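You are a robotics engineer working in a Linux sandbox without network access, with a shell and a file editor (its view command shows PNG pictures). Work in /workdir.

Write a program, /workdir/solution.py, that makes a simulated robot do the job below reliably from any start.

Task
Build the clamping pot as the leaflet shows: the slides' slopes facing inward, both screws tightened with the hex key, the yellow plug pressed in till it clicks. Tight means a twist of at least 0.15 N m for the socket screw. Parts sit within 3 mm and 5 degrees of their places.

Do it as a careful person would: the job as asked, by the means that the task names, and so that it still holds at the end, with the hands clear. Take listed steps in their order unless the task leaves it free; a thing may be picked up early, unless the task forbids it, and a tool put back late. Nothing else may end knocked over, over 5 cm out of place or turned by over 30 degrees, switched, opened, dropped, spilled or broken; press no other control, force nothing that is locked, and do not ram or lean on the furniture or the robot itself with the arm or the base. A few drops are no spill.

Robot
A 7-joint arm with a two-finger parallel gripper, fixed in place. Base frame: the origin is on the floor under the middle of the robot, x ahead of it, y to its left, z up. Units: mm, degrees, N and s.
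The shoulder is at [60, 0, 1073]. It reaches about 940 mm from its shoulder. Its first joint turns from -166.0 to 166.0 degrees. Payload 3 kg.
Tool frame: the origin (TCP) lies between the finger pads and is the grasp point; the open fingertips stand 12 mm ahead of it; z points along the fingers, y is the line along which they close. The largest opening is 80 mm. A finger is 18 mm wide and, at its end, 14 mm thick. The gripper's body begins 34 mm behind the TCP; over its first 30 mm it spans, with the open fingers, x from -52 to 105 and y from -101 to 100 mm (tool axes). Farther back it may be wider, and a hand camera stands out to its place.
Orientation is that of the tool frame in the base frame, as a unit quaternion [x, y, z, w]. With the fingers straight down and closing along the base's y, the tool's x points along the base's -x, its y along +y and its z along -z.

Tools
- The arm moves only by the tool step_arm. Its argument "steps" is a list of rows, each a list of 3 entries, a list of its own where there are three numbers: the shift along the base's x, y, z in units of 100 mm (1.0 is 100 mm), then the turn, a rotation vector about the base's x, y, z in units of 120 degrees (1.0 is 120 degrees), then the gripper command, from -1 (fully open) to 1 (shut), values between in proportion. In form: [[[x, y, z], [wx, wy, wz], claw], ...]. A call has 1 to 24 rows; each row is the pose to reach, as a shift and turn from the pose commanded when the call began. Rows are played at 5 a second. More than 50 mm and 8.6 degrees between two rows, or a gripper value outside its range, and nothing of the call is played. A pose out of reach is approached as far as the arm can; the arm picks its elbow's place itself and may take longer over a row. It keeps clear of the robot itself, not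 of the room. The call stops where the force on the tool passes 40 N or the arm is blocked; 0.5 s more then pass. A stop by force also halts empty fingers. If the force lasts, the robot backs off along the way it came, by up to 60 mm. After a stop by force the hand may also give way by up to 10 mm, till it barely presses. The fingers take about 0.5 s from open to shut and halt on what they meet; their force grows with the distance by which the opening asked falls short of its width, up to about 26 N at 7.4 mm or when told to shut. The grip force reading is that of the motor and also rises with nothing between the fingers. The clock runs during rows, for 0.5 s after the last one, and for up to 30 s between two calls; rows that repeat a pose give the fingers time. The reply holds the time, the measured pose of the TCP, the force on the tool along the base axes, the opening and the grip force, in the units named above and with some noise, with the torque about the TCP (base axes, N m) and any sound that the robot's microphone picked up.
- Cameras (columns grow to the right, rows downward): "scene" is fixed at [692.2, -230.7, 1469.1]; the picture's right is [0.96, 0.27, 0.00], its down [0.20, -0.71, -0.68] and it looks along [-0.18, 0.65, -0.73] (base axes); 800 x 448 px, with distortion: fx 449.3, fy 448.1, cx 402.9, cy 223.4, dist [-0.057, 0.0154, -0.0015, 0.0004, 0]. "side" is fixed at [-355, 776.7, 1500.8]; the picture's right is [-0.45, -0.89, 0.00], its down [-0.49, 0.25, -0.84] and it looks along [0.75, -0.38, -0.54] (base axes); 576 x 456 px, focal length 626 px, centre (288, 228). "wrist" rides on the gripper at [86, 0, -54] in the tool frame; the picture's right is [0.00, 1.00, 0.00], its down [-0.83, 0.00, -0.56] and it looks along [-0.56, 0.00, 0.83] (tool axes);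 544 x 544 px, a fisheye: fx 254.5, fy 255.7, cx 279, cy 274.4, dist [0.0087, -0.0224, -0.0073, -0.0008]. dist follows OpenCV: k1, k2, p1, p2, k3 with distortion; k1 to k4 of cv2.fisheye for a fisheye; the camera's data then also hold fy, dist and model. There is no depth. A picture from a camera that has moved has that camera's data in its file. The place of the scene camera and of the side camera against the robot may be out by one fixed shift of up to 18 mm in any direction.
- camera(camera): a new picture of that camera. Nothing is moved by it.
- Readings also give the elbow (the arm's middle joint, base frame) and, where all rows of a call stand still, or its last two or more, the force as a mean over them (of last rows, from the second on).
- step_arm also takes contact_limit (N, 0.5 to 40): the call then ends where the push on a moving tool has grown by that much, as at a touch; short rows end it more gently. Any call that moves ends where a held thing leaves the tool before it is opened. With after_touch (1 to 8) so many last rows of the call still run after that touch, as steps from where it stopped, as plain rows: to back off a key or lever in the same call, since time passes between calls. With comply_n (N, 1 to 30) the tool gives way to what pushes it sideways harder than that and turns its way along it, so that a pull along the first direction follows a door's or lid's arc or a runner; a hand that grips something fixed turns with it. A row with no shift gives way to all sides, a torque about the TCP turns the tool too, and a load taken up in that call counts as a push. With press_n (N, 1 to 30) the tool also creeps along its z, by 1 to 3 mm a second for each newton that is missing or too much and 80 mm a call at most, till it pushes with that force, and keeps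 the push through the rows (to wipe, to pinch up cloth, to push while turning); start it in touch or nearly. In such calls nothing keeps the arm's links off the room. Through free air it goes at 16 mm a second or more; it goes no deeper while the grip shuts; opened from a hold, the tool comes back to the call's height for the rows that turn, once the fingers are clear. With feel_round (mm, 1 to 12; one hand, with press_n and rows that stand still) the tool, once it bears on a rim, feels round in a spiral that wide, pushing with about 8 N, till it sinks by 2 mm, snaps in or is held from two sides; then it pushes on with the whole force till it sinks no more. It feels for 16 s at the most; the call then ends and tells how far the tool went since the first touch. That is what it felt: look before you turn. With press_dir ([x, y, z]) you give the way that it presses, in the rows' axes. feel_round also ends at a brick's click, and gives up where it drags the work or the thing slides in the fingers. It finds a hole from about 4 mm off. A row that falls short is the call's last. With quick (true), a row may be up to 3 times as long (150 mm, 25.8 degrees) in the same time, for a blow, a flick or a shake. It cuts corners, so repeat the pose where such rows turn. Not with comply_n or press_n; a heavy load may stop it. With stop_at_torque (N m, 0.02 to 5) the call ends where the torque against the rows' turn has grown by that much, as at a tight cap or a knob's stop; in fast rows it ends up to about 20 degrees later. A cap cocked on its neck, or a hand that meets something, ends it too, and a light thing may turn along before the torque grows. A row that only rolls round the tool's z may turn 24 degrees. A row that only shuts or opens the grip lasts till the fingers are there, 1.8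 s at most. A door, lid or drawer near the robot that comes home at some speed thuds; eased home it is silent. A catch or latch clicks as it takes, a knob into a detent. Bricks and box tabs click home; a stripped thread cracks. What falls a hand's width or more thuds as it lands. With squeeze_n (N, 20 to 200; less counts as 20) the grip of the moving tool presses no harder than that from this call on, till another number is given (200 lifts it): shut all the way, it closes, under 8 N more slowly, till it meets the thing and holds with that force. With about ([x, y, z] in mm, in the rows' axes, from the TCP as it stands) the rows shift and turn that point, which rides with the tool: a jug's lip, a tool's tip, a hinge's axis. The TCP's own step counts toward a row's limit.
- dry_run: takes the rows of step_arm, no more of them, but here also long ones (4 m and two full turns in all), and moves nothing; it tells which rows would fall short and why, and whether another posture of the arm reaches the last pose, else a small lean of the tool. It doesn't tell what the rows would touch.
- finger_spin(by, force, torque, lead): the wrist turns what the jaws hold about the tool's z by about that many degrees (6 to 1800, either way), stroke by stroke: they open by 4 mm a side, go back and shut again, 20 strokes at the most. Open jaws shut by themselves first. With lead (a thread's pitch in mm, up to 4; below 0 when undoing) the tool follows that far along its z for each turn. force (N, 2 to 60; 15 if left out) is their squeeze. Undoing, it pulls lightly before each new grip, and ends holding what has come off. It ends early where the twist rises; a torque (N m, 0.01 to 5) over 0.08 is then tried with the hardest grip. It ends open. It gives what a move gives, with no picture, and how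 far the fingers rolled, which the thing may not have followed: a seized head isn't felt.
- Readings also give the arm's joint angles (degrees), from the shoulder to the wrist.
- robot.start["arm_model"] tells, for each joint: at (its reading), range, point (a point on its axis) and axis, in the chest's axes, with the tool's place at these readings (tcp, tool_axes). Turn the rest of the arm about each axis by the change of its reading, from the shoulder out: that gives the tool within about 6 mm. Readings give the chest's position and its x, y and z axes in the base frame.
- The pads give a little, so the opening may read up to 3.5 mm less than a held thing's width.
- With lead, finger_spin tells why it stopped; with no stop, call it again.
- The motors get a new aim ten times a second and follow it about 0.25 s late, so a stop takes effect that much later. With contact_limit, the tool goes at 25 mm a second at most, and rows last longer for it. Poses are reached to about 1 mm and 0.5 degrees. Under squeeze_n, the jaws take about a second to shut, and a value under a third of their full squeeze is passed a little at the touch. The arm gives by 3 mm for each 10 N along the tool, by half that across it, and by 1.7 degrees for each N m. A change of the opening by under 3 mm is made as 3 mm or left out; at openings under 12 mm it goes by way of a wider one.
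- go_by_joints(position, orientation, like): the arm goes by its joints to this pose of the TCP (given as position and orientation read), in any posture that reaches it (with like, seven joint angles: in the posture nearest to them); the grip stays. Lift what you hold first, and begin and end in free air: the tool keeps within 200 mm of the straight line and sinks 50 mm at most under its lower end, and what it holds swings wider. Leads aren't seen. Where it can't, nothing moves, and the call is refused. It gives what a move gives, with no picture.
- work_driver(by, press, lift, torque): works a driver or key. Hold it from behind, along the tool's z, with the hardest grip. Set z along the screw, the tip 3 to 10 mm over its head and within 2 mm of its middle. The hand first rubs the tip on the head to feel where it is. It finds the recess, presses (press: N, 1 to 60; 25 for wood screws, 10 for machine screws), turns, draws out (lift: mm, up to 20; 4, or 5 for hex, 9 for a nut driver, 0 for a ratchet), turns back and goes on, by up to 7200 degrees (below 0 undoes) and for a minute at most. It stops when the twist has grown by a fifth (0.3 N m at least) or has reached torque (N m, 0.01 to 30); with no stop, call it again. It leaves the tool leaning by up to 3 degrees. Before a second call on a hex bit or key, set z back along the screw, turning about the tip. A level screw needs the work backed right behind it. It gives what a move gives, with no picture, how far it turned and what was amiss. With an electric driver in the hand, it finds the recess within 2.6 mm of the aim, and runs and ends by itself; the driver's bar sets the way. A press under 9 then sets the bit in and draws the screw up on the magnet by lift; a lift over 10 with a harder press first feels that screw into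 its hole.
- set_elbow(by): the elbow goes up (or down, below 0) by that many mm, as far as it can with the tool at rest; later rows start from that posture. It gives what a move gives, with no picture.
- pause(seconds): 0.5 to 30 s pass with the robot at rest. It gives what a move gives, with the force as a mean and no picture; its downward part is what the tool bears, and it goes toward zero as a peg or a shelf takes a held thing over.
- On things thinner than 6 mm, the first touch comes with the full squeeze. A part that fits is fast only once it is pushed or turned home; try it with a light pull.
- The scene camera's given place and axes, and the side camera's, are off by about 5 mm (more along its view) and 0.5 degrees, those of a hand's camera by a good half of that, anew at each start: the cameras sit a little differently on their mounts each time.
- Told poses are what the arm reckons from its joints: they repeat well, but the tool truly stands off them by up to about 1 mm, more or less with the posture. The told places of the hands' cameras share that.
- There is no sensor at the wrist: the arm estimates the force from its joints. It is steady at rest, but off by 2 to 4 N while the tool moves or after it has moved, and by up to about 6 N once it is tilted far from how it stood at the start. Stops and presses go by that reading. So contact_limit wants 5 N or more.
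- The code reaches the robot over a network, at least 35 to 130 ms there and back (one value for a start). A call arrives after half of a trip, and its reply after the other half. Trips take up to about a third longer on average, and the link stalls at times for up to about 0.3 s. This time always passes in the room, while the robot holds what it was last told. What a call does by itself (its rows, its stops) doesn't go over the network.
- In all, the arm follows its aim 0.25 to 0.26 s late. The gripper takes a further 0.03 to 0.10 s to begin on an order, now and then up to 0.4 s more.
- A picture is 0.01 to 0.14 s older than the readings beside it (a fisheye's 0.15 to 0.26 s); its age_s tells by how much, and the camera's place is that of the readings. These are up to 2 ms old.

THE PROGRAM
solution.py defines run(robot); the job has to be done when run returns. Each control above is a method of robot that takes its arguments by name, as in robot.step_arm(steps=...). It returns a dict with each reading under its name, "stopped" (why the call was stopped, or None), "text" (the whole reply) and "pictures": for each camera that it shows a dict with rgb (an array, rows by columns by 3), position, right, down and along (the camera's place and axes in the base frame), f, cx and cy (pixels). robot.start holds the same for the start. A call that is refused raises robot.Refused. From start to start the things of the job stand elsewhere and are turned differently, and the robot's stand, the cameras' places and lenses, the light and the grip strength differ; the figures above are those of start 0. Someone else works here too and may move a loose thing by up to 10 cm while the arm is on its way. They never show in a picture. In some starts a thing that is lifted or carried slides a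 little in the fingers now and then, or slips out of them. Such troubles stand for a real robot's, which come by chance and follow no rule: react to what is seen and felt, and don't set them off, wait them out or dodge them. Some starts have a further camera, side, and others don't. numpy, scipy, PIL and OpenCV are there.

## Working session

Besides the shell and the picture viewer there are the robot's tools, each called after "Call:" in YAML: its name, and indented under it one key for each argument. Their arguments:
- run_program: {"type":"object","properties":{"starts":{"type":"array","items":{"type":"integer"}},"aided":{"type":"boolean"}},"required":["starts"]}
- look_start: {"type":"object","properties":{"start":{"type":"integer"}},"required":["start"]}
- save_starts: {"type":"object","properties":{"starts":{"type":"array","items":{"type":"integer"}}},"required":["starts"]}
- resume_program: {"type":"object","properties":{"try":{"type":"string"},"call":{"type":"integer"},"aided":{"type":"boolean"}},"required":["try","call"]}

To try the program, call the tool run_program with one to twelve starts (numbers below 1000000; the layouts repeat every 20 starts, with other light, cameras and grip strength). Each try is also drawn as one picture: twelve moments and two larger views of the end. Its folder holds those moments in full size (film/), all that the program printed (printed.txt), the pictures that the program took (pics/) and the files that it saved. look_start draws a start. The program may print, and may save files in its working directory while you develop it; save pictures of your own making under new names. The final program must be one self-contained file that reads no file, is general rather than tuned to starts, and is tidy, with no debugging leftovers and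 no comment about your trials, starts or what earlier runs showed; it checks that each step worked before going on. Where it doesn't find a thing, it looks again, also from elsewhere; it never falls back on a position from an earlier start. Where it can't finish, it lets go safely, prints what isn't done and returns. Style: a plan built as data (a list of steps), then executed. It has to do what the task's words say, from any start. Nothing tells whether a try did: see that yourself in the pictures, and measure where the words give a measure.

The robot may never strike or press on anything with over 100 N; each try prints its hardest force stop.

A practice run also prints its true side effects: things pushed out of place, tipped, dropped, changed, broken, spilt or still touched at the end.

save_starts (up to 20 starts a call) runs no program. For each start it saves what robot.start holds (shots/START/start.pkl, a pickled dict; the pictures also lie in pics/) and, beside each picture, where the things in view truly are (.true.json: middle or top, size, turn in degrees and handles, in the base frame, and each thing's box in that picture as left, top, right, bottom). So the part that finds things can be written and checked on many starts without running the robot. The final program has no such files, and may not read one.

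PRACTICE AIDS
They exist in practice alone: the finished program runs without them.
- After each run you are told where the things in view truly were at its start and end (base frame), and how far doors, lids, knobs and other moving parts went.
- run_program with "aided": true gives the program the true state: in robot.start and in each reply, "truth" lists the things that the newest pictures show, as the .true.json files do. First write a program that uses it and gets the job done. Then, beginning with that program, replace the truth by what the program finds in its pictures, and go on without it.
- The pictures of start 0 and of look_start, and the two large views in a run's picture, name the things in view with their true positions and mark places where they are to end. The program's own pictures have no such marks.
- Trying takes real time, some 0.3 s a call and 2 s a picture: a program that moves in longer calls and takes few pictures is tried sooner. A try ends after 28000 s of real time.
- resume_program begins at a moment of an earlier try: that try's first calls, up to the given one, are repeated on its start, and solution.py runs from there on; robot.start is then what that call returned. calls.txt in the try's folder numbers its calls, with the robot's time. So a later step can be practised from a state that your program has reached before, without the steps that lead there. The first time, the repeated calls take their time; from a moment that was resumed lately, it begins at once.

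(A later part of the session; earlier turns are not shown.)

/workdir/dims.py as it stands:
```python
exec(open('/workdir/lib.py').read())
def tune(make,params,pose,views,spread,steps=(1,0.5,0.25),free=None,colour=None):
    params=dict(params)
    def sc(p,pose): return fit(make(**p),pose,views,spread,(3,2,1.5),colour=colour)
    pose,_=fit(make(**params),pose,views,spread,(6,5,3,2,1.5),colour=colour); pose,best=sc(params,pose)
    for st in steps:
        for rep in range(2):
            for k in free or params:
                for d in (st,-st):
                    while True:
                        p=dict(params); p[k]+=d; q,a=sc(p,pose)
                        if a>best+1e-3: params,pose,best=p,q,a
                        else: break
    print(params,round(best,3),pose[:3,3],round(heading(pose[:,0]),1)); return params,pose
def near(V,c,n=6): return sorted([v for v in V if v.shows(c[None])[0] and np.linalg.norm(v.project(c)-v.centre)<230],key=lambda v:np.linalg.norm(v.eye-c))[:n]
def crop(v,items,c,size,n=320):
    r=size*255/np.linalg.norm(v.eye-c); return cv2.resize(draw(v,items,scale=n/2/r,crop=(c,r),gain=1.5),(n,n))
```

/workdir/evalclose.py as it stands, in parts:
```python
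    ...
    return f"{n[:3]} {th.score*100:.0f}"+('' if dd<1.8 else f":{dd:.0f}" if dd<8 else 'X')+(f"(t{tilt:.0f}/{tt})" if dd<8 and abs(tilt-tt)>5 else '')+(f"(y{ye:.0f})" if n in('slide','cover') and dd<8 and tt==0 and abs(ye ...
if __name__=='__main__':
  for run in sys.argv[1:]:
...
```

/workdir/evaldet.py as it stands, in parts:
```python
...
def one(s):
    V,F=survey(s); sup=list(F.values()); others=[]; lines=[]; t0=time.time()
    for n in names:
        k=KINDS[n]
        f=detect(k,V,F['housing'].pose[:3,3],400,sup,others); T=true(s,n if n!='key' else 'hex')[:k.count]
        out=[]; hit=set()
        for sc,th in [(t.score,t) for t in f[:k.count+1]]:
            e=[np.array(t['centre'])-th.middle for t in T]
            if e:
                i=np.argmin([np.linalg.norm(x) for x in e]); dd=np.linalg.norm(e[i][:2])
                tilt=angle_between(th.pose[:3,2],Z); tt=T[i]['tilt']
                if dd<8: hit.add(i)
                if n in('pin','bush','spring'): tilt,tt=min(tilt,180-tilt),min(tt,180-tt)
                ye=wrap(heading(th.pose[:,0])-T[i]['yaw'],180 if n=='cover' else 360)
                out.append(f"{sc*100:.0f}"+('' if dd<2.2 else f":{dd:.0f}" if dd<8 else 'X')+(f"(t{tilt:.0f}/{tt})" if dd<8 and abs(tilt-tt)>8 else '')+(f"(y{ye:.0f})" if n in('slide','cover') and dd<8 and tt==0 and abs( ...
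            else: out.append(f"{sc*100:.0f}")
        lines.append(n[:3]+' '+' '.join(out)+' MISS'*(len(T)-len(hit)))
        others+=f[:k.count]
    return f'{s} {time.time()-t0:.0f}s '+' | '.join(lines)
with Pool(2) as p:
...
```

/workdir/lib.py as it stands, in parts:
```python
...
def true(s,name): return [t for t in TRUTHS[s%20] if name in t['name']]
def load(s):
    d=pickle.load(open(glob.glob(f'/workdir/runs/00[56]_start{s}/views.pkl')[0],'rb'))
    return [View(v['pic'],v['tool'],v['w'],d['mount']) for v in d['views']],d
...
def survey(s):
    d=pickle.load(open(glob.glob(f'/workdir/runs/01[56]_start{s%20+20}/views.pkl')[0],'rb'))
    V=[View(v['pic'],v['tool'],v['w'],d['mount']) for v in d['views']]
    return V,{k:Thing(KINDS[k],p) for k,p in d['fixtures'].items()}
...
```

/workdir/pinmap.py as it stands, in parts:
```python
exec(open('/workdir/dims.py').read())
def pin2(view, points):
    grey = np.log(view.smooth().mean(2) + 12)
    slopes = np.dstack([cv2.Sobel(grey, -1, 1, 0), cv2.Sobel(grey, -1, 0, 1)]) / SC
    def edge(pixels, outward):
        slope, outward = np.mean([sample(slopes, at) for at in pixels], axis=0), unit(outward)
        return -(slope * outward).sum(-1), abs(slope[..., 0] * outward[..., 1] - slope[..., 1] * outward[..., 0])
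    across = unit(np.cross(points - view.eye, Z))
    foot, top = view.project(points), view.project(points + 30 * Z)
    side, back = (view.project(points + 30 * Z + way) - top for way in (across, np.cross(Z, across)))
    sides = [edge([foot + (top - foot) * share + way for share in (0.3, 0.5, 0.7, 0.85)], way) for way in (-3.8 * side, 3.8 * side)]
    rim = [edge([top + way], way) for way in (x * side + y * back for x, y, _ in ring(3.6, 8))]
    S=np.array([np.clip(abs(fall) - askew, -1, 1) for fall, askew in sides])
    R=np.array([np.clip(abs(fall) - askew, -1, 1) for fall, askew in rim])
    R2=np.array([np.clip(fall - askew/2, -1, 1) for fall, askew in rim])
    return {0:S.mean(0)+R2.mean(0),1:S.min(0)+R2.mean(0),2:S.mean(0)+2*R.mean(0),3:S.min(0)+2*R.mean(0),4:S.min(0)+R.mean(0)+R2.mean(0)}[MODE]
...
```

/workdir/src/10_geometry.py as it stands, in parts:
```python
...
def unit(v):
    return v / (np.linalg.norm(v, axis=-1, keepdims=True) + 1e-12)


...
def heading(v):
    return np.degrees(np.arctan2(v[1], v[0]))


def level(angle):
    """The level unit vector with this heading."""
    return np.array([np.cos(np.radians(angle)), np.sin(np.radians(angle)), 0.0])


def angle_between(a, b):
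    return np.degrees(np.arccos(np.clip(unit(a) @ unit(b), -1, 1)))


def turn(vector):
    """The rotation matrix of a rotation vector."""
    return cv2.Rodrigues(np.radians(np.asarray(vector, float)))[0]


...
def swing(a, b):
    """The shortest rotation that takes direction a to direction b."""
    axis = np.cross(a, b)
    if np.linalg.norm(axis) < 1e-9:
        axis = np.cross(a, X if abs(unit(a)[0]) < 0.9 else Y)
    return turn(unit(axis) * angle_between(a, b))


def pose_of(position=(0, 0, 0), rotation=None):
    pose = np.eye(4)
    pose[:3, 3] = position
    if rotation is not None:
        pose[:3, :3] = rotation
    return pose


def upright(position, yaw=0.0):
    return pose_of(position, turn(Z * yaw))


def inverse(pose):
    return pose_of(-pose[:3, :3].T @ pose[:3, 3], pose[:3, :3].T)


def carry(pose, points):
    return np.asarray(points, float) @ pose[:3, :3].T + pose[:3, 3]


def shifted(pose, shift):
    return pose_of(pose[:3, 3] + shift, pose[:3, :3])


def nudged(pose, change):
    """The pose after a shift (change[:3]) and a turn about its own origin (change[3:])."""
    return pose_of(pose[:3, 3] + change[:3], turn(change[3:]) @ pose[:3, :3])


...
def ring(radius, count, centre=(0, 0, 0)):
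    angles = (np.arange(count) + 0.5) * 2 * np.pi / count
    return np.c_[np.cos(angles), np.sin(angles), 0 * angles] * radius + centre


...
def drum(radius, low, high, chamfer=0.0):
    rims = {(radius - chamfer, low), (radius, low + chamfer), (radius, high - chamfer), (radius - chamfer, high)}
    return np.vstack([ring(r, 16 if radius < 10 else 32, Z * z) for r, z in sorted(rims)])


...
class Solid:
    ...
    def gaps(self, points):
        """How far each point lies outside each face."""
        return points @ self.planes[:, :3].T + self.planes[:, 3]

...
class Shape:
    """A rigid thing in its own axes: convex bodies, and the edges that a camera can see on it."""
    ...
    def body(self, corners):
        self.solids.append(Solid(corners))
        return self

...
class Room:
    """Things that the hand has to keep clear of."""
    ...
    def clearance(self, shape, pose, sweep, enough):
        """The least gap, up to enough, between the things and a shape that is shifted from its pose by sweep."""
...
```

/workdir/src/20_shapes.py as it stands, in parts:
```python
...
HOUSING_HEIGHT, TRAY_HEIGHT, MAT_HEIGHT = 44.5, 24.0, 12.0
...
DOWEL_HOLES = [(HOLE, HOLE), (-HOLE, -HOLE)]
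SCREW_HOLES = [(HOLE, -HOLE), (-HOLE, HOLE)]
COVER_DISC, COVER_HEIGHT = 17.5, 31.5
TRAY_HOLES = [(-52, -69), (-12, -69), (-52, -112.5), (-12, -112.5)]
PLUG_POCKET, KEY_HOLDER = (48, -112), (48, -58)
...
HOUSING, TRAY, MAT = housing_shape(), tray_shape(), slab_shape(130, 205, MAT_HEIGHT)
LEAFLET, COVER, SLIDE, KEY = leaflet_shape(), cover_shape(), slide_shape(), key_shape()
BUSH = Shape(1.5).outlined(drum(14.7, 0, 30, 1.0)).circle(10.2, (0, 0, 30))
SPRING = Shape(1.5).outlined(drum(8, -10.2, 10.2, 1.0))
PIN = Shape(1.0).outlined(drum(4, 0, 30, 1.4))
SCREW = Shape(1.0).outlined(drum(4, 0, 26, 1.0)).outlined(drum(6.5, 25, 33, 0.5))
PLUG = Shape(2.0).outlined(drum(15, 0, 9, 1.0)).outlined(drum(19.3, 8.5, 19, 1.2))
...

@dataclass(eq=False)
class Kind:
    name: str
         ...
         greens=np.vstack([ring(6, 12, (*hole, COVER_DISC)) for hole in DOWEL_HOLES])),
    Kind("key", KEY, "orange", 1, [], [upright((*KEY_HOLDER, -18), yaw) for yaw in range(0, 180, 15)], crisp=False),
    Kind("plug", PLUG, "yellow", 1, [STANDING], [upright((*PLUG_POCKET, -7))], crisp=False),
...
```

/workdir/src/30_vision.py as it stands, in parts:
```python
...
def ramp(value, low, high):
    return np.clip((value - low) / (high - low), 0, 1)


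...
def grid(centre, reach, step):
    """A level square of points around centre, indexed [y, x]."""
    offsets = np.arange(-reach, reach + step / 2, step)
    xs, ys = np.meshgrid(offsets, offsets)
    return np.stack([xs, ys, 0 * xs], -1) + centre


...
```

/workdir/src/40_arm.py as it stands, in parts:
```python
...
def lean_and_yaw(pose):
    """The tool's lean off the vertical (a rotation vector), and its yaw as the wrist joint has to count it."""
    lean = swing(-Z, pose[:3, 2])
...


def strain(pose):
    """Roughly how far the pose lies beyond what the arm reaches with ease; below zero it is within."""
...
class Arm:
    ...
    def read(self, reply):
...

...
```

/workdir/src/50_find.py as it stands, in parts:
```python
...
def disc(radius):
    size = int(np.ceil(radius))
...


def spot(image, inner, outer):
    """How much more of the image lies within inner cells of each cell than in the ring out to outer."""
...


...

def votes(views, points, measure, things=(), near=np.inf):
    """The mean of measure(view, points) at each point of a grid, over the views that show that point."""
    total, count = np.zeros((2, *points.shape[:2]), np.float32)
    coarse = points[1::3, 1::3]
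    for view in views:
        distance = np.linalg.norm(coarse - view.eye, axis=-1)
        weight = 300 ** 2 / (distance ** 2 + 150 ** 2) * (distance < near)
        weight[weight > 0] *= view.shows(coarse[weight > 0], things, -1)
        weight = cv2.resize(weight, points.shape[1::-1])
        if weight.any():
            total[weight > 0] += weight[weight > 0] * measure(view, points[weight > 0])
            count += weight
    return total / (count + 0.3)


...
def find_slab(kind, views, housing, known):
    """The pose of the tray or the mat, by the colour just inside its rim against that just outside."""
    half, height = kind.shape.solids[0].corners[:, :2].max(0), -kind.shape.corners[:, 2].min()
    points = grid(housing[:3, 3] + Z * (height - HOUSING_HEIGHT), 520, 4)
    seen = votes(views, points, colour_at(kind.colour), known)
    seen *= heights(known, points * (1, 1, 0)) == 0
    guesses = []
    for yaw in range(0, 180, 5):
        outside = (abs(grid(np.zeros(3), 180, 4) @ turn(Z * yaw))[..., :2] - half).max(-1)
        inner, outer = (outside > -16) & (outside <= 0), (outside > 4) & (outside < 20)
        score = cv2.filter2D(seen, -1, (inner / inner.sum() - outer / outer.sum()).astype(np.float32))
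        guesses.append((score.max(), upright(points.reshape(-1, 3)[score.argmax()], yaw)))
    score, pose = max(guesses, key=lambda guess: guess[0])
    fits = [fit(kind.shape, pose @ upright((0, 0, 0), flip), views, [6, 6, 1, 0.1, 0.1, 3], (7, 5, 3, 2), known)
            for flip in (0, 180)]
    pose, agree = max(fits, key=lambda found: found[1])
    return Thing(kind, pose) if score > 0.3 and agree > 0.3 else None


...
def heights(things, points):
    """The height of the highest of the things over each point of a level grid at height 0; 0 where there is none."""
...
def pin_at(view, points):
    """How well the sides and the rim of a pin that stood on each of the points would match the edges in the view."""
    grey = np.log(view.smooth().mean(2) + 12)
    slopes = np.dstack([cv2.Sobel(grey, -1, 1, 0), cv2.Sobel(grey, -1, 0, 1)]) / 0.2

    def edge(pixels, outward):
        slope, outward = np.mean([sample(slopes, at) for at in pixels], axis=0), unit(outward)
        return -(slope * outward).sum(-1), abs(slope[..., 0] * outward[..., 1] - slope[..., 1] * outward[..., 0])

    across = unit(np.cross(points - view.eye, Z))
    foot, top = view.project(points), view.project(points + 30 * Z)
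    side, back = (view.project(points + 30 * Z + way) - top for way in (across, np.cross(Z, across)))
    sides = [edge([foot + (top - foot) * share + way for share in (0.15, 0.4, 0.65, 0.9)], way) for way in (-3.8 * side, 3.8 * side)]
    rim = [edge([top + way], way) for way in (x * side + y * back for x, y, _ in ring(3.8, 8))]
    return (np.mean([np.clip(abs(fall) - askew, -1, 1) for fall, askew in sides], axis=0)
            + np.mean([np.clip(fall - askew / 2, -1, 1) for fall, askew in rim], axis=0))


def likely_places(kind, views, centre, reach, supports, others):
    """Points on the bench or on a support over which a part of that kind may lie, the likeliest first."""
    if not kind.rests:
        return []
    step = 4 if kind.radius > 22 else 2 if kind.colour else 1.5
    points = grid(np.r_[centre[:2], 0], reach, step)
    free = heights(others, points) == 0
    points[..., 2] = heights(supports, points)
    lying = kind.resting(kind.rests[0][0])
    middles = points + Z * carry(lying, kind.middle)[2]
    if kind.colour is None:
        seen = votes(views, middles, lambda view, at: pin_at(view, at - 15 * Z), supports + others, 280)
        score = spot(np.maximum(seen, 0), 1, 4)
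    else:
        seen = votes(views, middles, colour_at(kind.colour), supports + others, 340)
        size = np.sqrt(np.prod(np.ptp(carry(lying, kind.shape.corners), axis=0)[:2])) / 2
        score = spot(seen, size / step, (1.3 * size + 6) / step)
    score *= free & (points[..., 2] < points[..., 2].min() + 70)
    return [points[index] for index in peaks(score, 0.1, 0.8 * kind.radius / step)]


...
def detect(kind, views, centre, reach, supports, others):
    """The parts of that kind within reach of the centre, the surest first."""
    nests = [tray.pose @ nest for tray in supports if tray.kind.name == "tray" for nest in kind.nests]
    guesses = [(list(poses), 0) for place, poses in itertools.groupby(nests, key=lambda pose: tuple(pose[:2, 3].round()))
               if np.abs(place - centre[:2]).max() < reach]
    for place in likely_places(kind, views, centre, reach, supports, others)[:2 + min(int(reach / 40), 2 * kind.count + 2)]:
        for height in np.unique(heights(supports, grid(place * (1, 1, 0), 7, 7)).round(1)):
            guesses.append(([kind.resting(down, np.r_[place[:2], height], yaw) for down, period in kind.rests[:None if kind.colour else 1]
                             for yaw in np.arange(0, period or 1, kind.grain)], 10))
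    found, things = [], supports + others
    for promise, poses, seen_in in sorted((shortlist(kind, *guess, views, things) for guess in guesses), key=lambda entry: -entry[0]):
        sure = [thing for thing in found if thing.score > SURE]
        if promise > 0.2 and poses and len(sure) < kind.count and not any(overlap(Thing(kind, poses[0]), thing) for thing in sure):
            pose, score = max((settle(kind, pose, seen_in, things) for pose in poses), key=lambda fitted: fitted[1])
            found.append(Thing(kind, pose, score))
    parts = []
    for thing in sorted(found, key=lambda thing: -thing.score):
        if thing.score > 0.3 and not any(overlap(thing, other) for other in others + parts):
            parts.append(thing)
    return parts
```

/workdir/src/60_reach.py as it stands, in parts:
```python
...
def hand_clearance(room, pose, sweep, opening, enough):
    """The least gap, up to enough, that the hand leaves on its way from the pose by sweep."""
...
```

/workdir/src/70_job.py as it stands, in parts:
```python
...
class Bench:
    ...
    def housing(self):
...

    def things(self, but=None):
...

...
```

View /tmp/a.png

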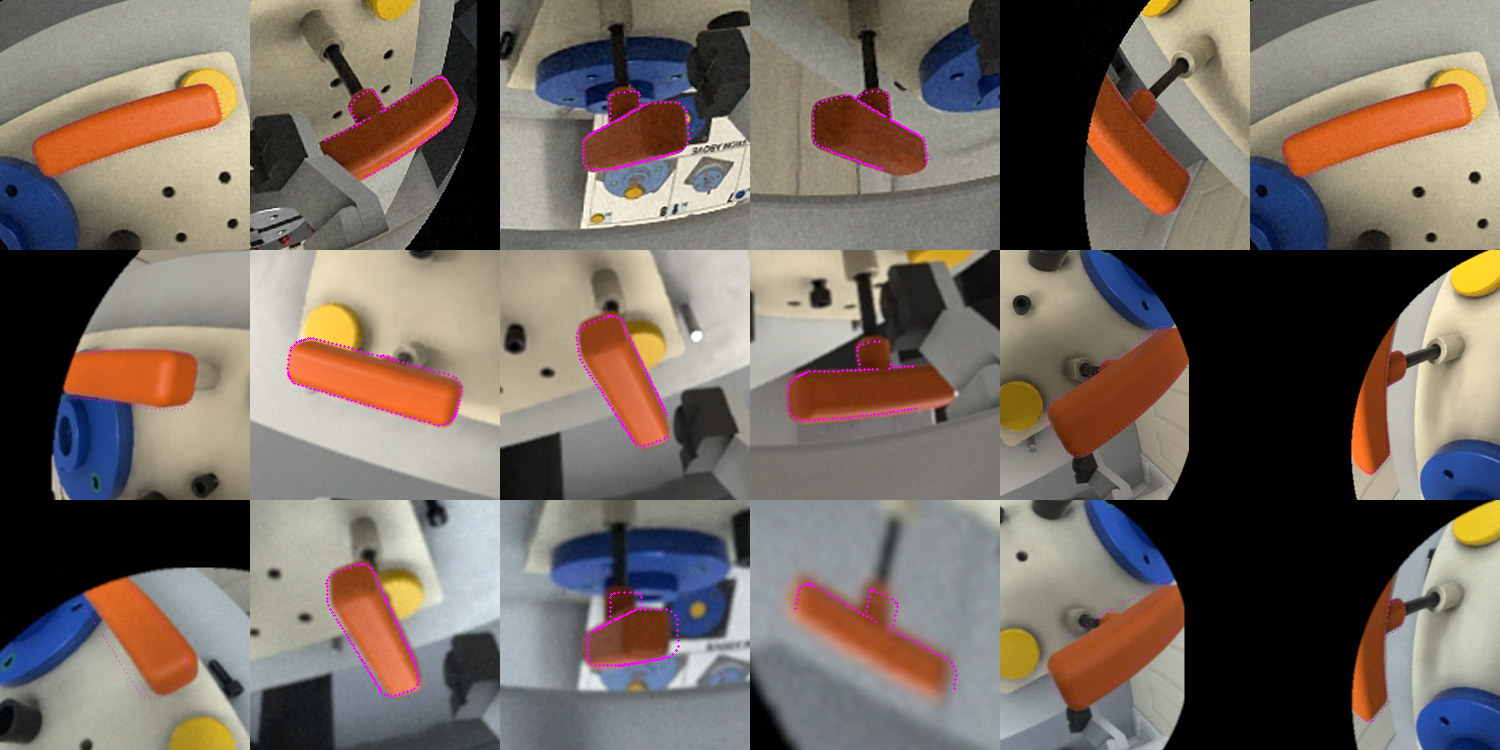

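```bash
cd /workdir; python3 - <<'E'
import re
def sub(f,a,b,n=1):
    s=open(f).read(); assert s.count(a)>=1,(f,a); open(f,'w').write(s.replace(a,b) if n==0 else s.replace(a,b,n))
f='src/50_find.py'
sub(f,'''        return -(slope * outward).sum(-1), abs(slope[..., 0] * outward[..., 1] - slope[..., 1] * outward[..., 0])
''','''        askew = slope[..., 0] * outward[..., 1] - slope[..., 1] * outward[..., 0]
        return np.clip(abs((slope * outward).sum(-1)) - abs(askew), -1, 1)
''')
sub(f,'(0.15, 0.4, 0.65, 0.9)','(0.3, 0.5, 0.7, 0.85)')
sub(f,'ring(3.8, 8)','ring(3.6, 8)')
sub(f,'''    return (np.mean([np.clip(abs(fall) - askew, -1, 1) for fall, askew in sides], axis=0)
            + np.mean([np.clip(fall - askew / 2, -1, 1) for fall, askew in rim], axis=0))
''','''    return np.min(sides, axis=0) + 2 * np.mean(rim, axis=0)
''')
sub(f,'''def votes(views, points, measure, things=(), near=np.inf):
    """The mean of measure(view, points) at each point of a grid, over the views that show that point."""''','''def votes(views, points, measure, things=(), near=np.inf, doubt=0.3):
    """The mean of measure(view, points) at each point of a grid, over the views that show that point.

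    With more doubt, it takes more and nearer views to come up to that mean.
    """''')
sub(f,'(count + 0.3)','(count + doubt)')
sub(f,'''        seen = votes(views, middles, lambda view, at: pin_at(view, at - 15 * Z), supports + others, 280)
        score = spot(np.maximum(seen, 0), 1, 4)''','''        seen = votes(views, points + 22 * Z, lambda view, at: pin_at(view, at - 22 * Z), supports + others, 280, 5)
        score = (seen + spot(seen, 1, 4)) / 4''')
sub(f,'''    nests = [tray.pose @ nest for tray in supports if tray.kind.name == "tray" for nest in kind.nests]
''','''    trays = [thing.pose for thing in supports if thing.kind.name == "tray"]
    nests, square = [tray @ nest for tray in trays for nest in kind.nests], sum(heading(tray[:, 0]) for tray in trays)
''')
sub(f,'np.r_[place[:2], height], yaw)','np.r_[place[:2], height], square + yaw)')
f='src/20_shapes.py'
sub(f,'range(0, 180, 15)','range(0, 180, 5)')
s=open(f).read()
i=s.index('@dataclass(eq=False)\nclass Kind')
s=s[:i]+'''def patch(shape, xs, ys, zs):
    """The points of a millimetre grid between these bounds that lie in the shape."""
    points = box(*(np.linspace(min(ends), max(ends), int(np.ptp(ends)) + 1) for ends in (xs, ys, zs)))
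    return points[np.any([solid.gaps(points).max(1) < 0 for solid in shape.solids], axis=0)]


def turns(step, flip_at=None):
    """The poses in which a round part looks the same; with flip_at, also upside down about that height."""
    flips = [np.eye(4)] + ([] if flip_at is None else [pose_of(2 * flip_at * Z, turn(180 * Y))])
    return [upright((0, 0, 0), yaw) @ flip for yaw in range(0, 360, step) for flip in flips]


@dataclass
class Pinch:
    """Two opposite sides by which a part can be held, and the points midway between them that the pads can cover."""
    axis: np.ndarray
    width: float
    patch: np.ndarray


@dataclass(eq=False)
class Kind:
    name: str
    shape: Shape
    colour: str = None
    count: int = 1
    rests: list = ()        # the ways it can lie, the handiest first: what points down, and what turn it takes to look the same
    nests: list = ()        # its poses in the tray's holes
    pinches: list = ()
    twins: list = (np.eye(4),)
    crisp: bool = True      # whether it has sharp edges to fit, or only a coloured outline
    greens: list = ()       # points of it that are green

    def __post_init__(self):
        corners = self.shape.corners
        self.middle = (corners.min(0) + corners.max(0)) / 2
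        self.radius = np.linalg.norm(corners - self.middle, axis=1).max()
        self.grain = np.degrees(4 / self.radius)        # the least turn that is worth telling apart

    def resting(self, down, place=(0, 0, 0), yaw=0.0):
        """Its pose when it lies with that direction down and its middle over the place."""
        rotation = turn(Z * yaw) @ swing(np.array(down, float), -Z)
        lowest = (self.shape.corners @ rotation[2]).min()
        return pose_of(place - (rotation @ self.middle) * (1, 1, 0) - Z * lowest, rotation)

    def rest_of(self, pose):
        """The number of the rest that is nearest to that pose."""
        return int(np.argmin([min(angle_between(down, -(pose @ twin)[2, :3]) for twin in self.twins) for down, _ in self.rests]))


@dataclass(eq=False)
class Thing:
    kind: Kind
    pose: np.ndarray
    score: float = 1.0      # how well it matched the pictures

    @property
    def shape(self):
        return self.kind.shape

    @property
    def middle(self):
        return carry(self.pose, self.kind.middle)

    @property
    def corners(self):
        return carry(self.pose, self.shape.corners)


STANDING = (-Z, 0)
KINDS = {kind.name: kind for kind in (
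    Kind("bench", Shape().body(box((-2000, 2000), (-2000, 2000), (-30, 0)))),
    Kind("other job", Shape().body(box((0, 600), (-400, 400), (0, 90)))),
    Kind("housing", HOUSING), Kind("tray", TRAY, "cream"), Kind("mat", MAT, "dark"), Kind("leaflet", LEAFLET),
    Kind("cover", COVER, "blue", rests=[(-Z, 180)], twins=turns(180),
         pinches=[Pinch(level(yaw), 54, patch(COVER, [0], [0], [18.5, 31])) for yaw in range(0, 180, 30)],
         greens=np.vstack([ring(6, 12, (*hole, COVER_DISC)) for hole in DOWEL_HOLES])),
    Kind("key", KEY, "orange", nests=[upright((*KEY_HOLDER, -18), yaw) for yaw in range(0, 180, 5)], twins=turns(180),
         crisp=False),
    Kind("plug", PLUG, "yellow", rests=[STANDING], nests=[upright((*PLUG_POCKET, -7))], twins=turns(15), crisp=False,
         pinches=[Pinch(Y, 38, patch(PLUG, [0], [0], [9.5, 18]))]),
    Kind("bush", BUSH, "black", rests=[STANDING, (X, 180)], twins=turns(15, 15),
         pinches=[Pinch(Y, 30, patch(BUSH, [0], [0], [1, 29]))]),
    Kind("slide", SLIDE, "yellow", 4, rests=[(down, 360) for down in (-Z, X, Y, -Y, Z, Z - X)],
         pinches=[Pinch(Y, 16, patch(SLIDE, [-10.5, 10.5], [0], [-7.5, 7.5])),
                  Pinch(Z, 16, patch(SLIDE, [-0.5, 10.5], [-7.5, 7.5], [0])),
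                  Pinch(X, 22, patch(SLIDE, [0], [-7.5, 7.5], [-7.5, -2.5]))]),
    Kind("spring", SPRING, "red", 4, rests=[(X, 180), STANDING], twins=turns(15, 0), crisp=False,
         pinches=[Pinch(Y, 16, patch(SPRING, [0], [0], [-9, 9]))]),
    Kind("screw", SCREW, "black", 2, rests=[(X - 0.14 * Z, 360), (Z, 0)], twins=turns(15),
         nests=[upright((*hole, -18)) for hole in TRAY_HOLES[:2]],
         pinches=[Pinch(Y, 13, patch(SCREW, [0], [0], [25.5, 32.5])), Pinch(Z, 33, patch(SCREW, [-2, 2], [-2, 2], [16.5]))]),
    Kind("pin", PIN, None, 2, rests=[STANDING, (X, 180)], twins=turns(15, 15),
         nests=[upright((*hole, -18)) for hole in TRAY_HOLES[2:]],
         pinches=[Pinch(Y, 8, patch(PIN, [0], [0], [1.5, 28.5]))]),
)}
'''
open(f,'w').write(s)
E
cat > src/65_grasp.py <<'E'


# ---------------------------------------------------------------- planning how to take and put a part

MOST_LEAN = 57.0
GAPS = ((12.0, 0.0), (6.0, 0.5))        # by how much the fingers open wider than the part, and the cost of that
RELEASE = 6.0
MARGINS = ((1, 0.6, np.inf), (2, 0.6, 1.0), (2, 2.0, 0.25), (4, 0.6, 0.5), (7, 0.6, 0.2))      # sideways, upward, cost if less


@functools.lru_cache(maxsize=None)
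def fingertips(opening):
    ends = box(np.linspace(-9, 9, 5), (0, 4.7, 9.3, 14), (12,))
    sides = box((-9, 9), (0, 7, 14), (7, 2, -4))
    return np.vstack([(np.vstack([ends, sides]) + Y * opening / 2) * (1, side, 1) for side in (1, -1)])


@dataclass(eq=False)
class Hold:
    """The tool turned one way against a part, and the places where its centre may then be. All in the part's axes."""
    width: float
    rotation: np.ndarray
    places: np.ndarray
    costs: np.ndarray


@functools.lru_cache(maxsize=None)
def holds(kind):
    """A hold is the cheaper, the more of the part lies well inside the pads."""
    found, offsets = [], box(np.arange(-13.5, 14, 1.5), [0], np.arange(-24, 8.0))
    for pinch in kind.pinches:
        middle, choices = pinch.patch.mean(0), []
        for flip, pitch in itertools.product((0, 180) if len(kind.twins) == 1 else (0,), range(0, 360, 10)):
            rotation = swing(Y, pinch.axis) @ turn(Y * pitch) @ turn(Z * flip)
            x, _, z = np.moveaxis((pinch.patch - middle) @ rotation - offsets[:, None], -1, 0)
            covered = (ramp(9 - abs(x), 0.5, 6) * ramp(12 - z, 0.3, 4) * ramp(z, -6, -3)).sum(1)
            choices.append((rotation, middle + offsets @ rotation.T, covered))
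        best = max(covered.max() for *_, covered in choices)
        for rotation, places, covered in choices:
            good = covered > 0.09 * best
            tips = places[good, None] + fingertips(pinch.width + 5) @ rotation.T
            good[good] = np.all([solid.gaps(tips).max(2).min(1) > 1.2 for solid in kind.shape.solids], axis=0)
            if good.any():
                off_centre = ((places[good] - middle) @ rotation[:, 0] / 12) ** 2
                found.append(Hold(pinch.width, rotation, places[good], 0.3 * best / covered[good] + 0.3 * off_centre))
    return found


@dataclass
class Move:
    start: np.ndarray       # the part's pose before
    goal: np.ndarray        # and as it is let go
    held: np.ndarray        # and in the tool's axes
    width: float
    opening: float
    way: list               # the shifts that lead away from where it is taken


class Planner:
    """Finds ways to carry a part among the other things."""

    def __init__(self, things):
        self.things, self.room, self.maps = things, Room(things), {}

    def ground(self, points):
        """Under each point, the heights that the fingers have to stay above, one for each of the margins."""
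        centre = tuple((points.reshape(-1, 3)[0, :2] / 50).round() * 50)
        if centre not in self.maps:
            tops = heights(self.things, grid(np.r_[centre, 0], 150, 1.0)).astype(np.float32)
            self.maps[centre] = np.dstack([cv2.dilate(tops, (disc(side) > 0).astype(np.uint8)) + up for side, up, _ in MARGINS])
        cells = (points[..., :2] - centre + 150.5).astype(int).clip(0, 300)
        return self.maps[centre][cells[..., 1], cells[..., 0]]

    def costs(self, hold, pose, opening):
        """What each place of the hold costs with the part at that pose; None where the hold won't do."""
        if pose[2, :3] @ hold.rotation[:, 2] > -np.cos(np.radians(MOST_LEAN)) or abs(pose[2, :3] @ hold.rotation[:, 1]) > 0.3:
            return None
        tool = pose @ pose_of(hold.places[hold.costs.argmin()], hold.rotation)
        (lean, yaw, bearing), spare = lean_and_yaw(tool), -strain(tool)
        if spare < 0:
            return None
        tips = carry(pose, hold.places)[:, None] + fingertips(opening) @ tool[:3, :3].T
        short = (tips[..., 2:] < self.ground(tips)).any(1)
        costs = np.where(short, [cost for *_, cost in MARGINS], 0).sum(1)
        costs += lean @ lean / 30 ** 2 + (8 * tool[2, 1]) ** 2 + ((yaw - bearing - 30) / 250) ** 2 + ramp(spare, 25, 0)
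        return costs if np.isfinite(costs).any() else None

    def way_out(self, part, tool, opening, straight=False):
        """Shifts by which the hand gets from the tool pose into the open with the part: straight up, or along the fingers."""
        rise = Z * (3 + max(0, self.ground(part.corners)[:, 3].max() - part.corners[:, 2].min()))
        for way in ([np.maximum(rise, 40 * Z)], [rise, rise - 55 * tool[:3, 2]])[:1 if straight else 2]:
            stops = [Z, *way, way[-1] + 120 * Z]
            if all(hand_clearance(self.room, shifted(tool, a), b - a, opening, 0.5) >= 0.5 for a, b in zip(stops, stops[1:])) \
                    and self.room.clearance(part.shape, shifted(part.pose, way[-1]), 120 * Z, 2) >= 2:
                return way
        return None

    def moves(self, part, goals):
        """The ways to bring the part to one of the goals with one hold, the best first."""
        options = []
        for hold in holds(part.kind):
            picks = [(start, hold.width + gap, costs + extra) for start in (part.pose @ twin for twin in part.kind.twins)
                     for gap, extra in GAPS if (costs := self.costs(hold, start, hold.width + gap)) is not None]
            puts = [(goal, costs) for goal in goals
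                    if picks and (costs := self.costs(hold, goal, hold.width + RELEASE)) is not None]
            for start, opening, taking in picks if puts else ():
                totals = hold.costs + taking + np.array([costs for _, costs in puts])
                options += [(total[best], hold, best, start, opening, goal)
                            for (goal, _), total, best in zip(puts, totals, totals.argmin(1)) if total[best] < np.inf]
        blocked = set()
        for _, hold, best, start, opening, goal in sorted(options, key=lambda option: option[0]):
            tool = pose_of(hold.places[best], hold.rotation)
            take, put = (hold, id(start), opening), (hold, id(goal))
            if take in blocked or put in blocked:
                continue
            if not self.way_out(Thing(part.kind, goal), goal @ tool, hold.width + RELEASE, straight=True):
                blocked.add(put)
            elif not (way := self.way_out(Thing(part.kind, start), start @ tool, opening)):
                blocked.add(take)
            else:
                blocked.add(put)
                yield Move(start, goal, inverse(tool), hold.width, opening, way)


def set_downs(kind, rest, places):
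    """Poses from which a part that is let go over one of the places settles in that rest."""
    down = unit(kind.rests[rest][0])
    downs = [down] + [turn(pinch.axis * tip) @ down for pinch in kind.pinches for tip in (-10, 10)
                      if kind.name == "slide" and abs(pinch.axis @ down) < 0.1]
    return [kind.resting(down, place + 1.5 * Z, yaw) for down in downs for place in places for yaw in range(0, 360, 45)]
E
cat > evalplan.py <<'E'
exec(open('/workdir/dims.py').read())
import os
from multiprocessing import Pool
cv2.setNumThreads(1)
def stock(s):
    f=f'/workdir/cache/stock{s}.pkl'
    if not os.path.exists(f):
        V,F=survey(s); sup=list(F.values()); others=[]
        for n in ['cover','key','plug','bush','slide','spring','screw']:
            found=detect(KINDS[n],V,F['housing'].pose[:3,3],400,sup,others)
            T=true(s,n)
            others+=[t for t in found if not T or n=='key' or min(np.linalg.norm(np.array(u['centre'])-t.middle) for u in T)<8][:KINDS[n].count]
        for t in true(s,'pin'): others.append(Thing(KINDS['pin'],upright(np.array(t['centre'])-15*Z,heading(F['tray'].pose[:,0]))))
        pickle.dump(({k:t.pose for k,t in F.items()},[(t.kind.name,t.pose) for t in others]),open(f,'wb'))
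    F,L=pickle.load(open(f,'rb'))
    return {k:Thing(KINDS[k],p) for k,p in F.items()},[Thing(KINDS[n],p) for n,p in L]
SEATS={'bush':[upright((0,0,-12.5))],'slide':[upright((0,0,0),a)@pose_of((25.9,0,.5)) for a in range(0,360,90)],
 'spring':[upright((0,0,0),a)@pose_of((47.9,0,3),turn(Y*90)) for a in range(0,360,90)],'pin':[upright((*h,-11.5)) for h in DOWEL_HOLES],
 'cover':[np.eye(4)],'screw':[upright((*h,2)) for h in SCREW_HOLES],'plug':[upright((0,0,30))]}
def desc(m):
    a,b=m.start@inverse(m.held),m.goal@inverse(m.held)
    t=lambda p:np.degrees(np.arcsin(p[2,0]))
    return f"{t(a):.0f}/{t(b):.0f}"+('w%d'%m.width if m.width in(22,33) else '')+('n' if m.opening-m.width<8 else '')+('A' if len(m.way)>1 else '')
def one(s):
    F,L=stock(s); H=F['housing'].pose; fitted=[]; out=[]; t0=time.time()
    for n,seats in SEATS.items():
        k=KINDS[n]; free=[H@p for p in seats]; o=[]
        for part in sorted([t for t in L if t.kind is k],key=lambda t:-k.rest_of(t.pose) if n!='screw' else t.pose[2,2]):
            L.remove(part); P=Planner([*F.values(),*fitted,*L]); txt=''
            places=[p for p in ring(140,12,H[:3,3]-Z*HOUSING_HEIGHT) if P.room.clearance(Shape().body(drum(35,1,30)),pose_of(p),Z,1)>=1]
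            places=sorted(places,key=lambda p:np.linalg.norm(p-SHOULDER))[:2]
            for hop in range(4):
                goals=[g@tw for g in free for tw in k.twins]
                m=next(P.moves(part,goals),None)
                if m:
                    txt+=desc(m); g=min(free,key=lambda g:np.linalg.norm(carry(g,k.middle)-carry(m.goal,k.middle))); free=[x for x in free if x is not g]; fitted.append(Thing(k,g)); break
                for r in range(k.rest_of(part.pose)+1):
                    m=next(P.moves(part,set_downs(k,r,places)),None)
                    if m: break
                if not m: txt+='FAIL'; break
                txt+=f'r{k.rest_of(part.pose)}>{r}:'+desc(m)+' '
                R=swing(m.goal[:3,:3]@k.rests[r][0],-Z)@m.goal[:3,:3]; c=carry(m.goal,k.middle)
                part=Thing(k,pose_of(c-R@k.middle,R)); part.pose[2,3]+=H[2,3]-HOUSING_HEIGHT-part.corners[:,2].min()
            else: txt+='LOOP'
            o.append(txt)
        if any(x!='0/0' and x!='-0/0' and x!='0/-0' and x!='-0/-0' for x in o): out.append(n[:3]+' '+', '.join(o))
    return f'{s} {time.time()-t0:.0f}s '+' | '.join(out).replace('-0','0')
if __name__=='__main__':
  os.makedirs('/workdir/cache',exist_ok=True)
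  S=[int(x) for x in sys.argv[1].split(',')] if sys.argv[1]!='all' else range(20)
  with Pool(2) as p:
    for l in p.imap(one,S): print(l,flush=True)
E
time python3 evalplan.py 0,3
```

```text
0 14s sli 1/0, 0/0, 0/0, 0/0 | scr FAIL, -10/-10
3 27s sli FAIL, r4>3:-30/50w22n r3>3:0/0 r3>3:0/0 r3>3:0/0 LOOP, 1/0, 0/0 | scr r0>0:0/0w33 52/-30, r0>0:1/2 r0>0:2/2 r0>0:2/2 r0>0:2/2 LOOP | plu 30/30
real	0m50.376s
user	1m26.900s
sys	0m0.328s
```

```bash
cd /workdir; python3 - <<'E'
f='src/65_grasp.py'
s=open(f).read()
s=s[:s.index('\n\ndef set_downs')]+'''
    def onward(self, part, seats, places, rests):
        """Moves to one of the seats, and then those to a free place in each of the first so many rests.

        With each comes the pose in which the part will settle, and the number of that rest; None for a seat.
        """
        kind = part.kind
        for move in self.moves(part, [seat @ twin for seat in seats for twin in kind.twins]):
            yield move, None, None
        for rest, (down, _) in enumerate(kind.rests[:rests]):
            flats = [kind.resting(down, place, yaw) for place in places for yaw in range(0, 360, 45)]
            goals = [(goal, flat) for flat in flats for goal in set_downs(kind, flat)]
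            for move in self.moves(part, [goal for goal, _ in goals]):
                yield move, next(flat for goal, flat in goals if goal is move.goal), rest

    def choices(self, part, seats, places):
        """Moves to a seat, or else to a rest from which the next hold gets farther. With each, whether it is to a seat."""
        leads_on = {}
        for move, flat, rest in self.onward(part, seats, places, part.kind.rest_of(part.pose) + 1):
            if flat is not None and id(flat) not in leads_on:
                leads_on[id(flat)] = flat, any(self.onward(Thing(part.kind, flat), seats, places, rest))
            if flat is None or leads_on[id(flat)][1]:
                yield move, flat is None

    def free_places(self, housing):
        """Places on the bench beside the housing where a part can be put down, those nearest to the robot first."""
        places = [place for place in ring(145, 16, housing[:3, 3] - Z * HOUSING_HEIGHT)
                  if self.room.clearance(ELBOW_ROOM, pose_of(place), Z, 1) >= 1]
        return sorted(places, key=lambda place: np.linalg.norm(place - SHOULDER))[:2]


def set_downs(kind, flat):
    """Poses from which a part that is let go settles in the flat one. A slide may be let go on an edge."""
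    tips = [flat[:3, :3] @ pinch.axis * tip for pinch in kind.pinches for tip in (-10, 10)
            if kind.name == "slide" and abs(flat[2, :3] @ pinch.axis) < 0.1]
    poses = [nudged(flat, np.r_[0, 0, 0, tip]) for tip in (np.zeros(3), *tips)]
    floor = Thing(kind, flat).corners[:, 2].min()
    return [shifted(pose, Z * (floor + 1.5 - Thing(kind, pose).corners[:, 2].min())) for pose in poses]
'''
s=s.replace("RELEASE = 6.0\n","RELEASE = 6.0\nELBOW_ROOM = Shape().body(drum(35, 1, 30))\n")
open(f,'w').write(s)
s=open('evalplan.py').read()
a=s.index("            places=[p for p in ring"); b=s.index("            else: txt+='LOOP'")
s=s[:a]+'''            places=P.free_places(H)
            for hop in range(5):
                m,seat=next(P.choices(part,free,places),(None,None))
                if not m: txt+='FAIL'+str(k.rest_of(part.pose))+str(carry(inverse(H),part.middle).round()); break
                if seat:
                    txt+=desc(m); g=min(free,key=lambda g:np.linalg.norm(carry(g,k.middle)-carry(m.goal,k.middle))); free=[x for x in free if x is not g]; fitted.append(Thing(k,g)); break
                r=k.rest_of(m.goal)
                txt+=f'r{k.rest_of(part.pose)}>{r}:'+desc(m)+' '
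                R=swing(m.goal[:3,:3]@k.rests[r][0],-Z)@m.goal[:3,:3] if n=='slide' else m.goal[:3,:3]; c=carry(m.goal,k.middle)
                part=Thing(k,pose_of(c-R@k.middle,R)); part.pose[2,3]+=H[2,3]-HOUSING_HEIGHT-part.corners[:,2].min()
'''+s[b:]
open('evalplan.py','w').write(s)
E
time python3 evalplan.py all
```

```text
0 18s sli 1/0, 0/0, 0/0, 0/0 | scr FAIL0[ 212. -212.  -39.], -10/-10
1 19s bus -1/0 | sli FAIL3[121. -40. -36.], FAIL2[286.  35. -38.], 0/0, 1/0 | spr 0/0, 0/0, 0/0, 0/0n | scr FAIL0[-282.  -40.  -39.], -31/50 | plu -40/-40
2 21s bus -2/0 | sli r2>2:-11/0w22 r2>1:50/-30 r1>0:-30/50 0/0, 0/0, 0/0, 1/0 | spr 0/0, 0/0, r0>0:50/50 0/0, 0/0 | scr -10/-10, 0/0 | plu -41/-40
3 55s sli FAIL5[275. -79. -42.], r4>4:0/0 r4>4:0/0w22 r4>4:0/0w22 r4>4:0/0w22 r4>4:0/0w22 LOOP, 1/0, 0/0 | scr r0>0:-5/10w33 52/-30, r0>0:1/2 -32/50 | plu 30/30
4 10s sli 0/0, 0/0, r0>0:20/10w22 -10/-10, 0/0 | spr 0/0n, 0/0, 0/0, 0/0 | pin -20/-20, 0/0 | cov -10/-10 | scr 0/0, -10/-10 | plu 30/30
5 14s sli 0/0, 0/0, -1/0, 10/10 | scr FAIL0[ 138. -198.  -40.], 42/-40 | plu 30/30
6 16s sli 0/0, 0/0, 1/0, 0/0 | spr 0/0n, 0/0, 0/0, 0/0 | scr FAIL0[322.  22. -40.], 0/0 | plu -41/-40
7 21s sli FAIL3[137. 263. -37.], FAIL2[  2. 277. -38.], 0/0, 0/0 | scr 42/-40, 0/0 | plu -40/-40
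8 14s sli FAIL3[109. 257. -36.], 0/0, 0/0, 0/0 | spr 0/0, 0/0, 0/0, 0/0n | cov -10/-10 | scr FAIL0[-234.  -90.  -41.], -10/-10 | plu 30/30
9 15s sli -1/0, 0/0, -1/0, 0/0 | scr 42/-40, 0/0 | plu -41/-40
10 15s sli FAIL1[-266.  -18.  -32.], 0/0, -1/0, 0/0 | scr FAIL0[326.  45. -41.], FAIL0[ 142. -172.  -41.] | plu -41/-40
11 20s bus -1/0 | sli FAIL3[-261.  -42.  -37.], FAIL2[-235. -118.  -38.], 1/0, 0/0 | pin 0/0, 10/10 | scr 0/0, -10/-10 | plu -40/-40
12 24s sli FAIL5[ 173. -164.  -39.], 0/0, 0/0, 0/0 | scr FAIL0[-126.   58.  -39.], -10/-10 | plu -41/-40
13 25s sli FAIL2[173. 210. -36.], -1/0, -1/0, -1/0 | scr FAIL0[  23. -308.  -40.], 0/0 | plu 31/30
14 29s sli FAIL3[110. 256. -37.], FAIL3[145. 229. -36.], 0/0, 0/0 | scr 0/0, -10/-10 | plu -40/-40
15 16s sli 0/0, FAIL0[-255.   57.  -24.], 0/0, 0/0 | spr 0/0, 0/0, 0/0n, 0/0 | scr FAIL0[310.  41. -39.], 0/0 | plu -40/-40
16 15s sli -10/-10, 0/0, 0/0, 0/0 | spr 0/0, FAIL0[110. 144. -23.], 0/0, 0/0 | scr 0/0, -10/-10
17 17s sli FAIL1[266.  58. -34.], 0/0, 0/0n, 0/0 | cov -1/0 | scr FAIL0[-310.    8.  -39.], 0/0 | plu -40/-40
18 14s bus -1/0 | sli -1/0, -10/-10, 0/0, 0/0 | spr 0/0n, 0/0, 0/0, 0/0 | pin -10/-10, 0/0 | scr FAIL0[-124.   24.  -40.], FAIL0[-314.   40.  -40.]
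19 18s sli FAIL3[-258.   -9.  -37.], FAIL2[-256.   23.  -37.], 1/0, 0/0 | spr 0/0, 0/0, FAIL0[-156.   94.  -24.], 0/0 | scr r0>0:2/2 42/-40, 0/0 | plu -40/-40
real	6m5.287s
user	11m55.370s
sys	0m1.044s
```

```bash
cd /workdir; cat > dbg.py <<'E'
exec(open('/workdir/evalplan.py').read().split("if __name__")[0])
def why(s,n,idx):
    F,L=stock(s); H=F['housing'].pose; k=KINDS[n]
    part=[t for t in L if t.kind is k and (k.rest_of(t.pose)>0 if n=='slide' else abs(t.pose[2,2])<.5)][idx]
    L.remove(part); P=Planner([*F.values(),*[t for t in L if n=='slide' or t.kind.name in('key','plug')]]); places=P.free_places(H)
    print(s,n,k.rest_of(part.pose),part.middle,'low',part.corners[:,2].min()-(H[2,3]-44.5),'places',[carry(inverse(H),p).round() for p in places],'r',np.linalg.norm(part.middle[:2]-SHOULDER[:2]))
    for h in holds(k):
        for st in (part.pose@t for t in k.twins):
            T=st@pose_of(h.places[0],h.rotation)
            if T[2,2]>-.54 or abs(T[2,1])>.1: continue
            c=P.costs(h,st,h.width+12); tilt=np.degrees(np.arcsin(T[2,0]))
            if tilt<-35 or 5<abs(tilt)<25: continue
            w=None
            if c is not None:
                i=(c+h.costs).argmin(); T=st@pose_of(h.places[i],h.rotation); w=P.way_out(Thing(k,st),T,h.width+12)
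            print('  w%d y=%s tilt %.0f yaw %.0f strain %.0f'%(h.width,np.abs(h.rotation[:,1]).argmax(),tilt,lean_and_yaw(T)[1]-lean_and_yaw(T)[2],strain(T)),None if c is None else '%.1f+%.1f'%(c[i],h.costs[i]),'way',w is not None)
why(7,'slide',0); why(0,'screw',0)
E
python3 dbg.py
```

```text
7 slide 2 [221.98 622.25 746.17] low -1.6193435718015508 places [array([  76., -124.,  -44.]), array([143.,  22., -44.])] r 642.9902528286556
  w16 y=2 tilt -30 yaw 75 strain -120 None way False
  w16 y=2 tilt -0 yaw 65 strain -130 None way False
  w16 y=2 tilt 30 yaw 57 strain -82 None way False
  w16 y=2 tilt 40 yaw 55 strain -59 None way False
  w16 y=2 tilt 50 yaw 53 strain -35 None way False
  w16 y=2 tilt 50 yaw -98 strain -7 None way False
  w16 y=2 tilt 40 yaw -101 strain -4 None way False
  w16 y=2 tilt 30 yaw -104 strain -1 None way False
  w16 y=2 tilt 0 yaw -113 strain 8 None way False
  w16 y=2 tilt -30 yaw -122 strain 17 None way False
  w22 y=0 tilt -30 yaw -28 strain -77 2.0+1.4 way True
  w22 y=0 tilt -0 yaw -24 strain -81 0.3+1.1 way True
  w22 y=0 tilt 30 yaw -20 strain -38 1.7+1.1 way True
  w22 y=0 tilt 40 yaw -19 strain 13 None way False
  w22 y=0 tilt 50 yaw -18 strain 50 None way False
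  w22 y=0 tilt 50 yaw 149 strain -46 3.5+1.0 way True
  w22 y=0 tilt 40 yaw 150 strain -45 2.5+1.2 way True
  w22 y=0 tilt 30 yaw 152 strain -43 2.2+1.4 way True
  w22 y=0 tilt 0 yaw 156 strain -39 0.5+1.1 way True
  w22 y=0 tilt -30 yaw 160 strain -35 1.9+1.1 way False
0 screw 0 [625.68 144.98 745.48] low -0.8977016354965599 places [array([  26., -143.,  -44.])] r 583.968205583679
  w13 y=1 tilt -29 yaw -68 strain -37 None way False
  w13 y=1 tilt 1 yaw -58 strain -47 None way False
  w13 y=1 tilt 31 yaw -50 strain -55 None way False
  w13 y=1 tilt 41 yaw -48 strain -57 None way False
  w13 y=1 tilt 51 yaw -47 strain -58 None way False
  w13 y=1 tilt -31 yaw 129 strain -66 None way False
  w13 y=1 tilt -1 yaw 120 strain -75 None way False
  w13 y=1 tilt 29 yaw 110 strain -85 None way False
  w13 y=1 tilt 39 yaw 107 strain -88 None way False
  w13 y=1 tilt 49 yaw 104 strain -91 None way False
```

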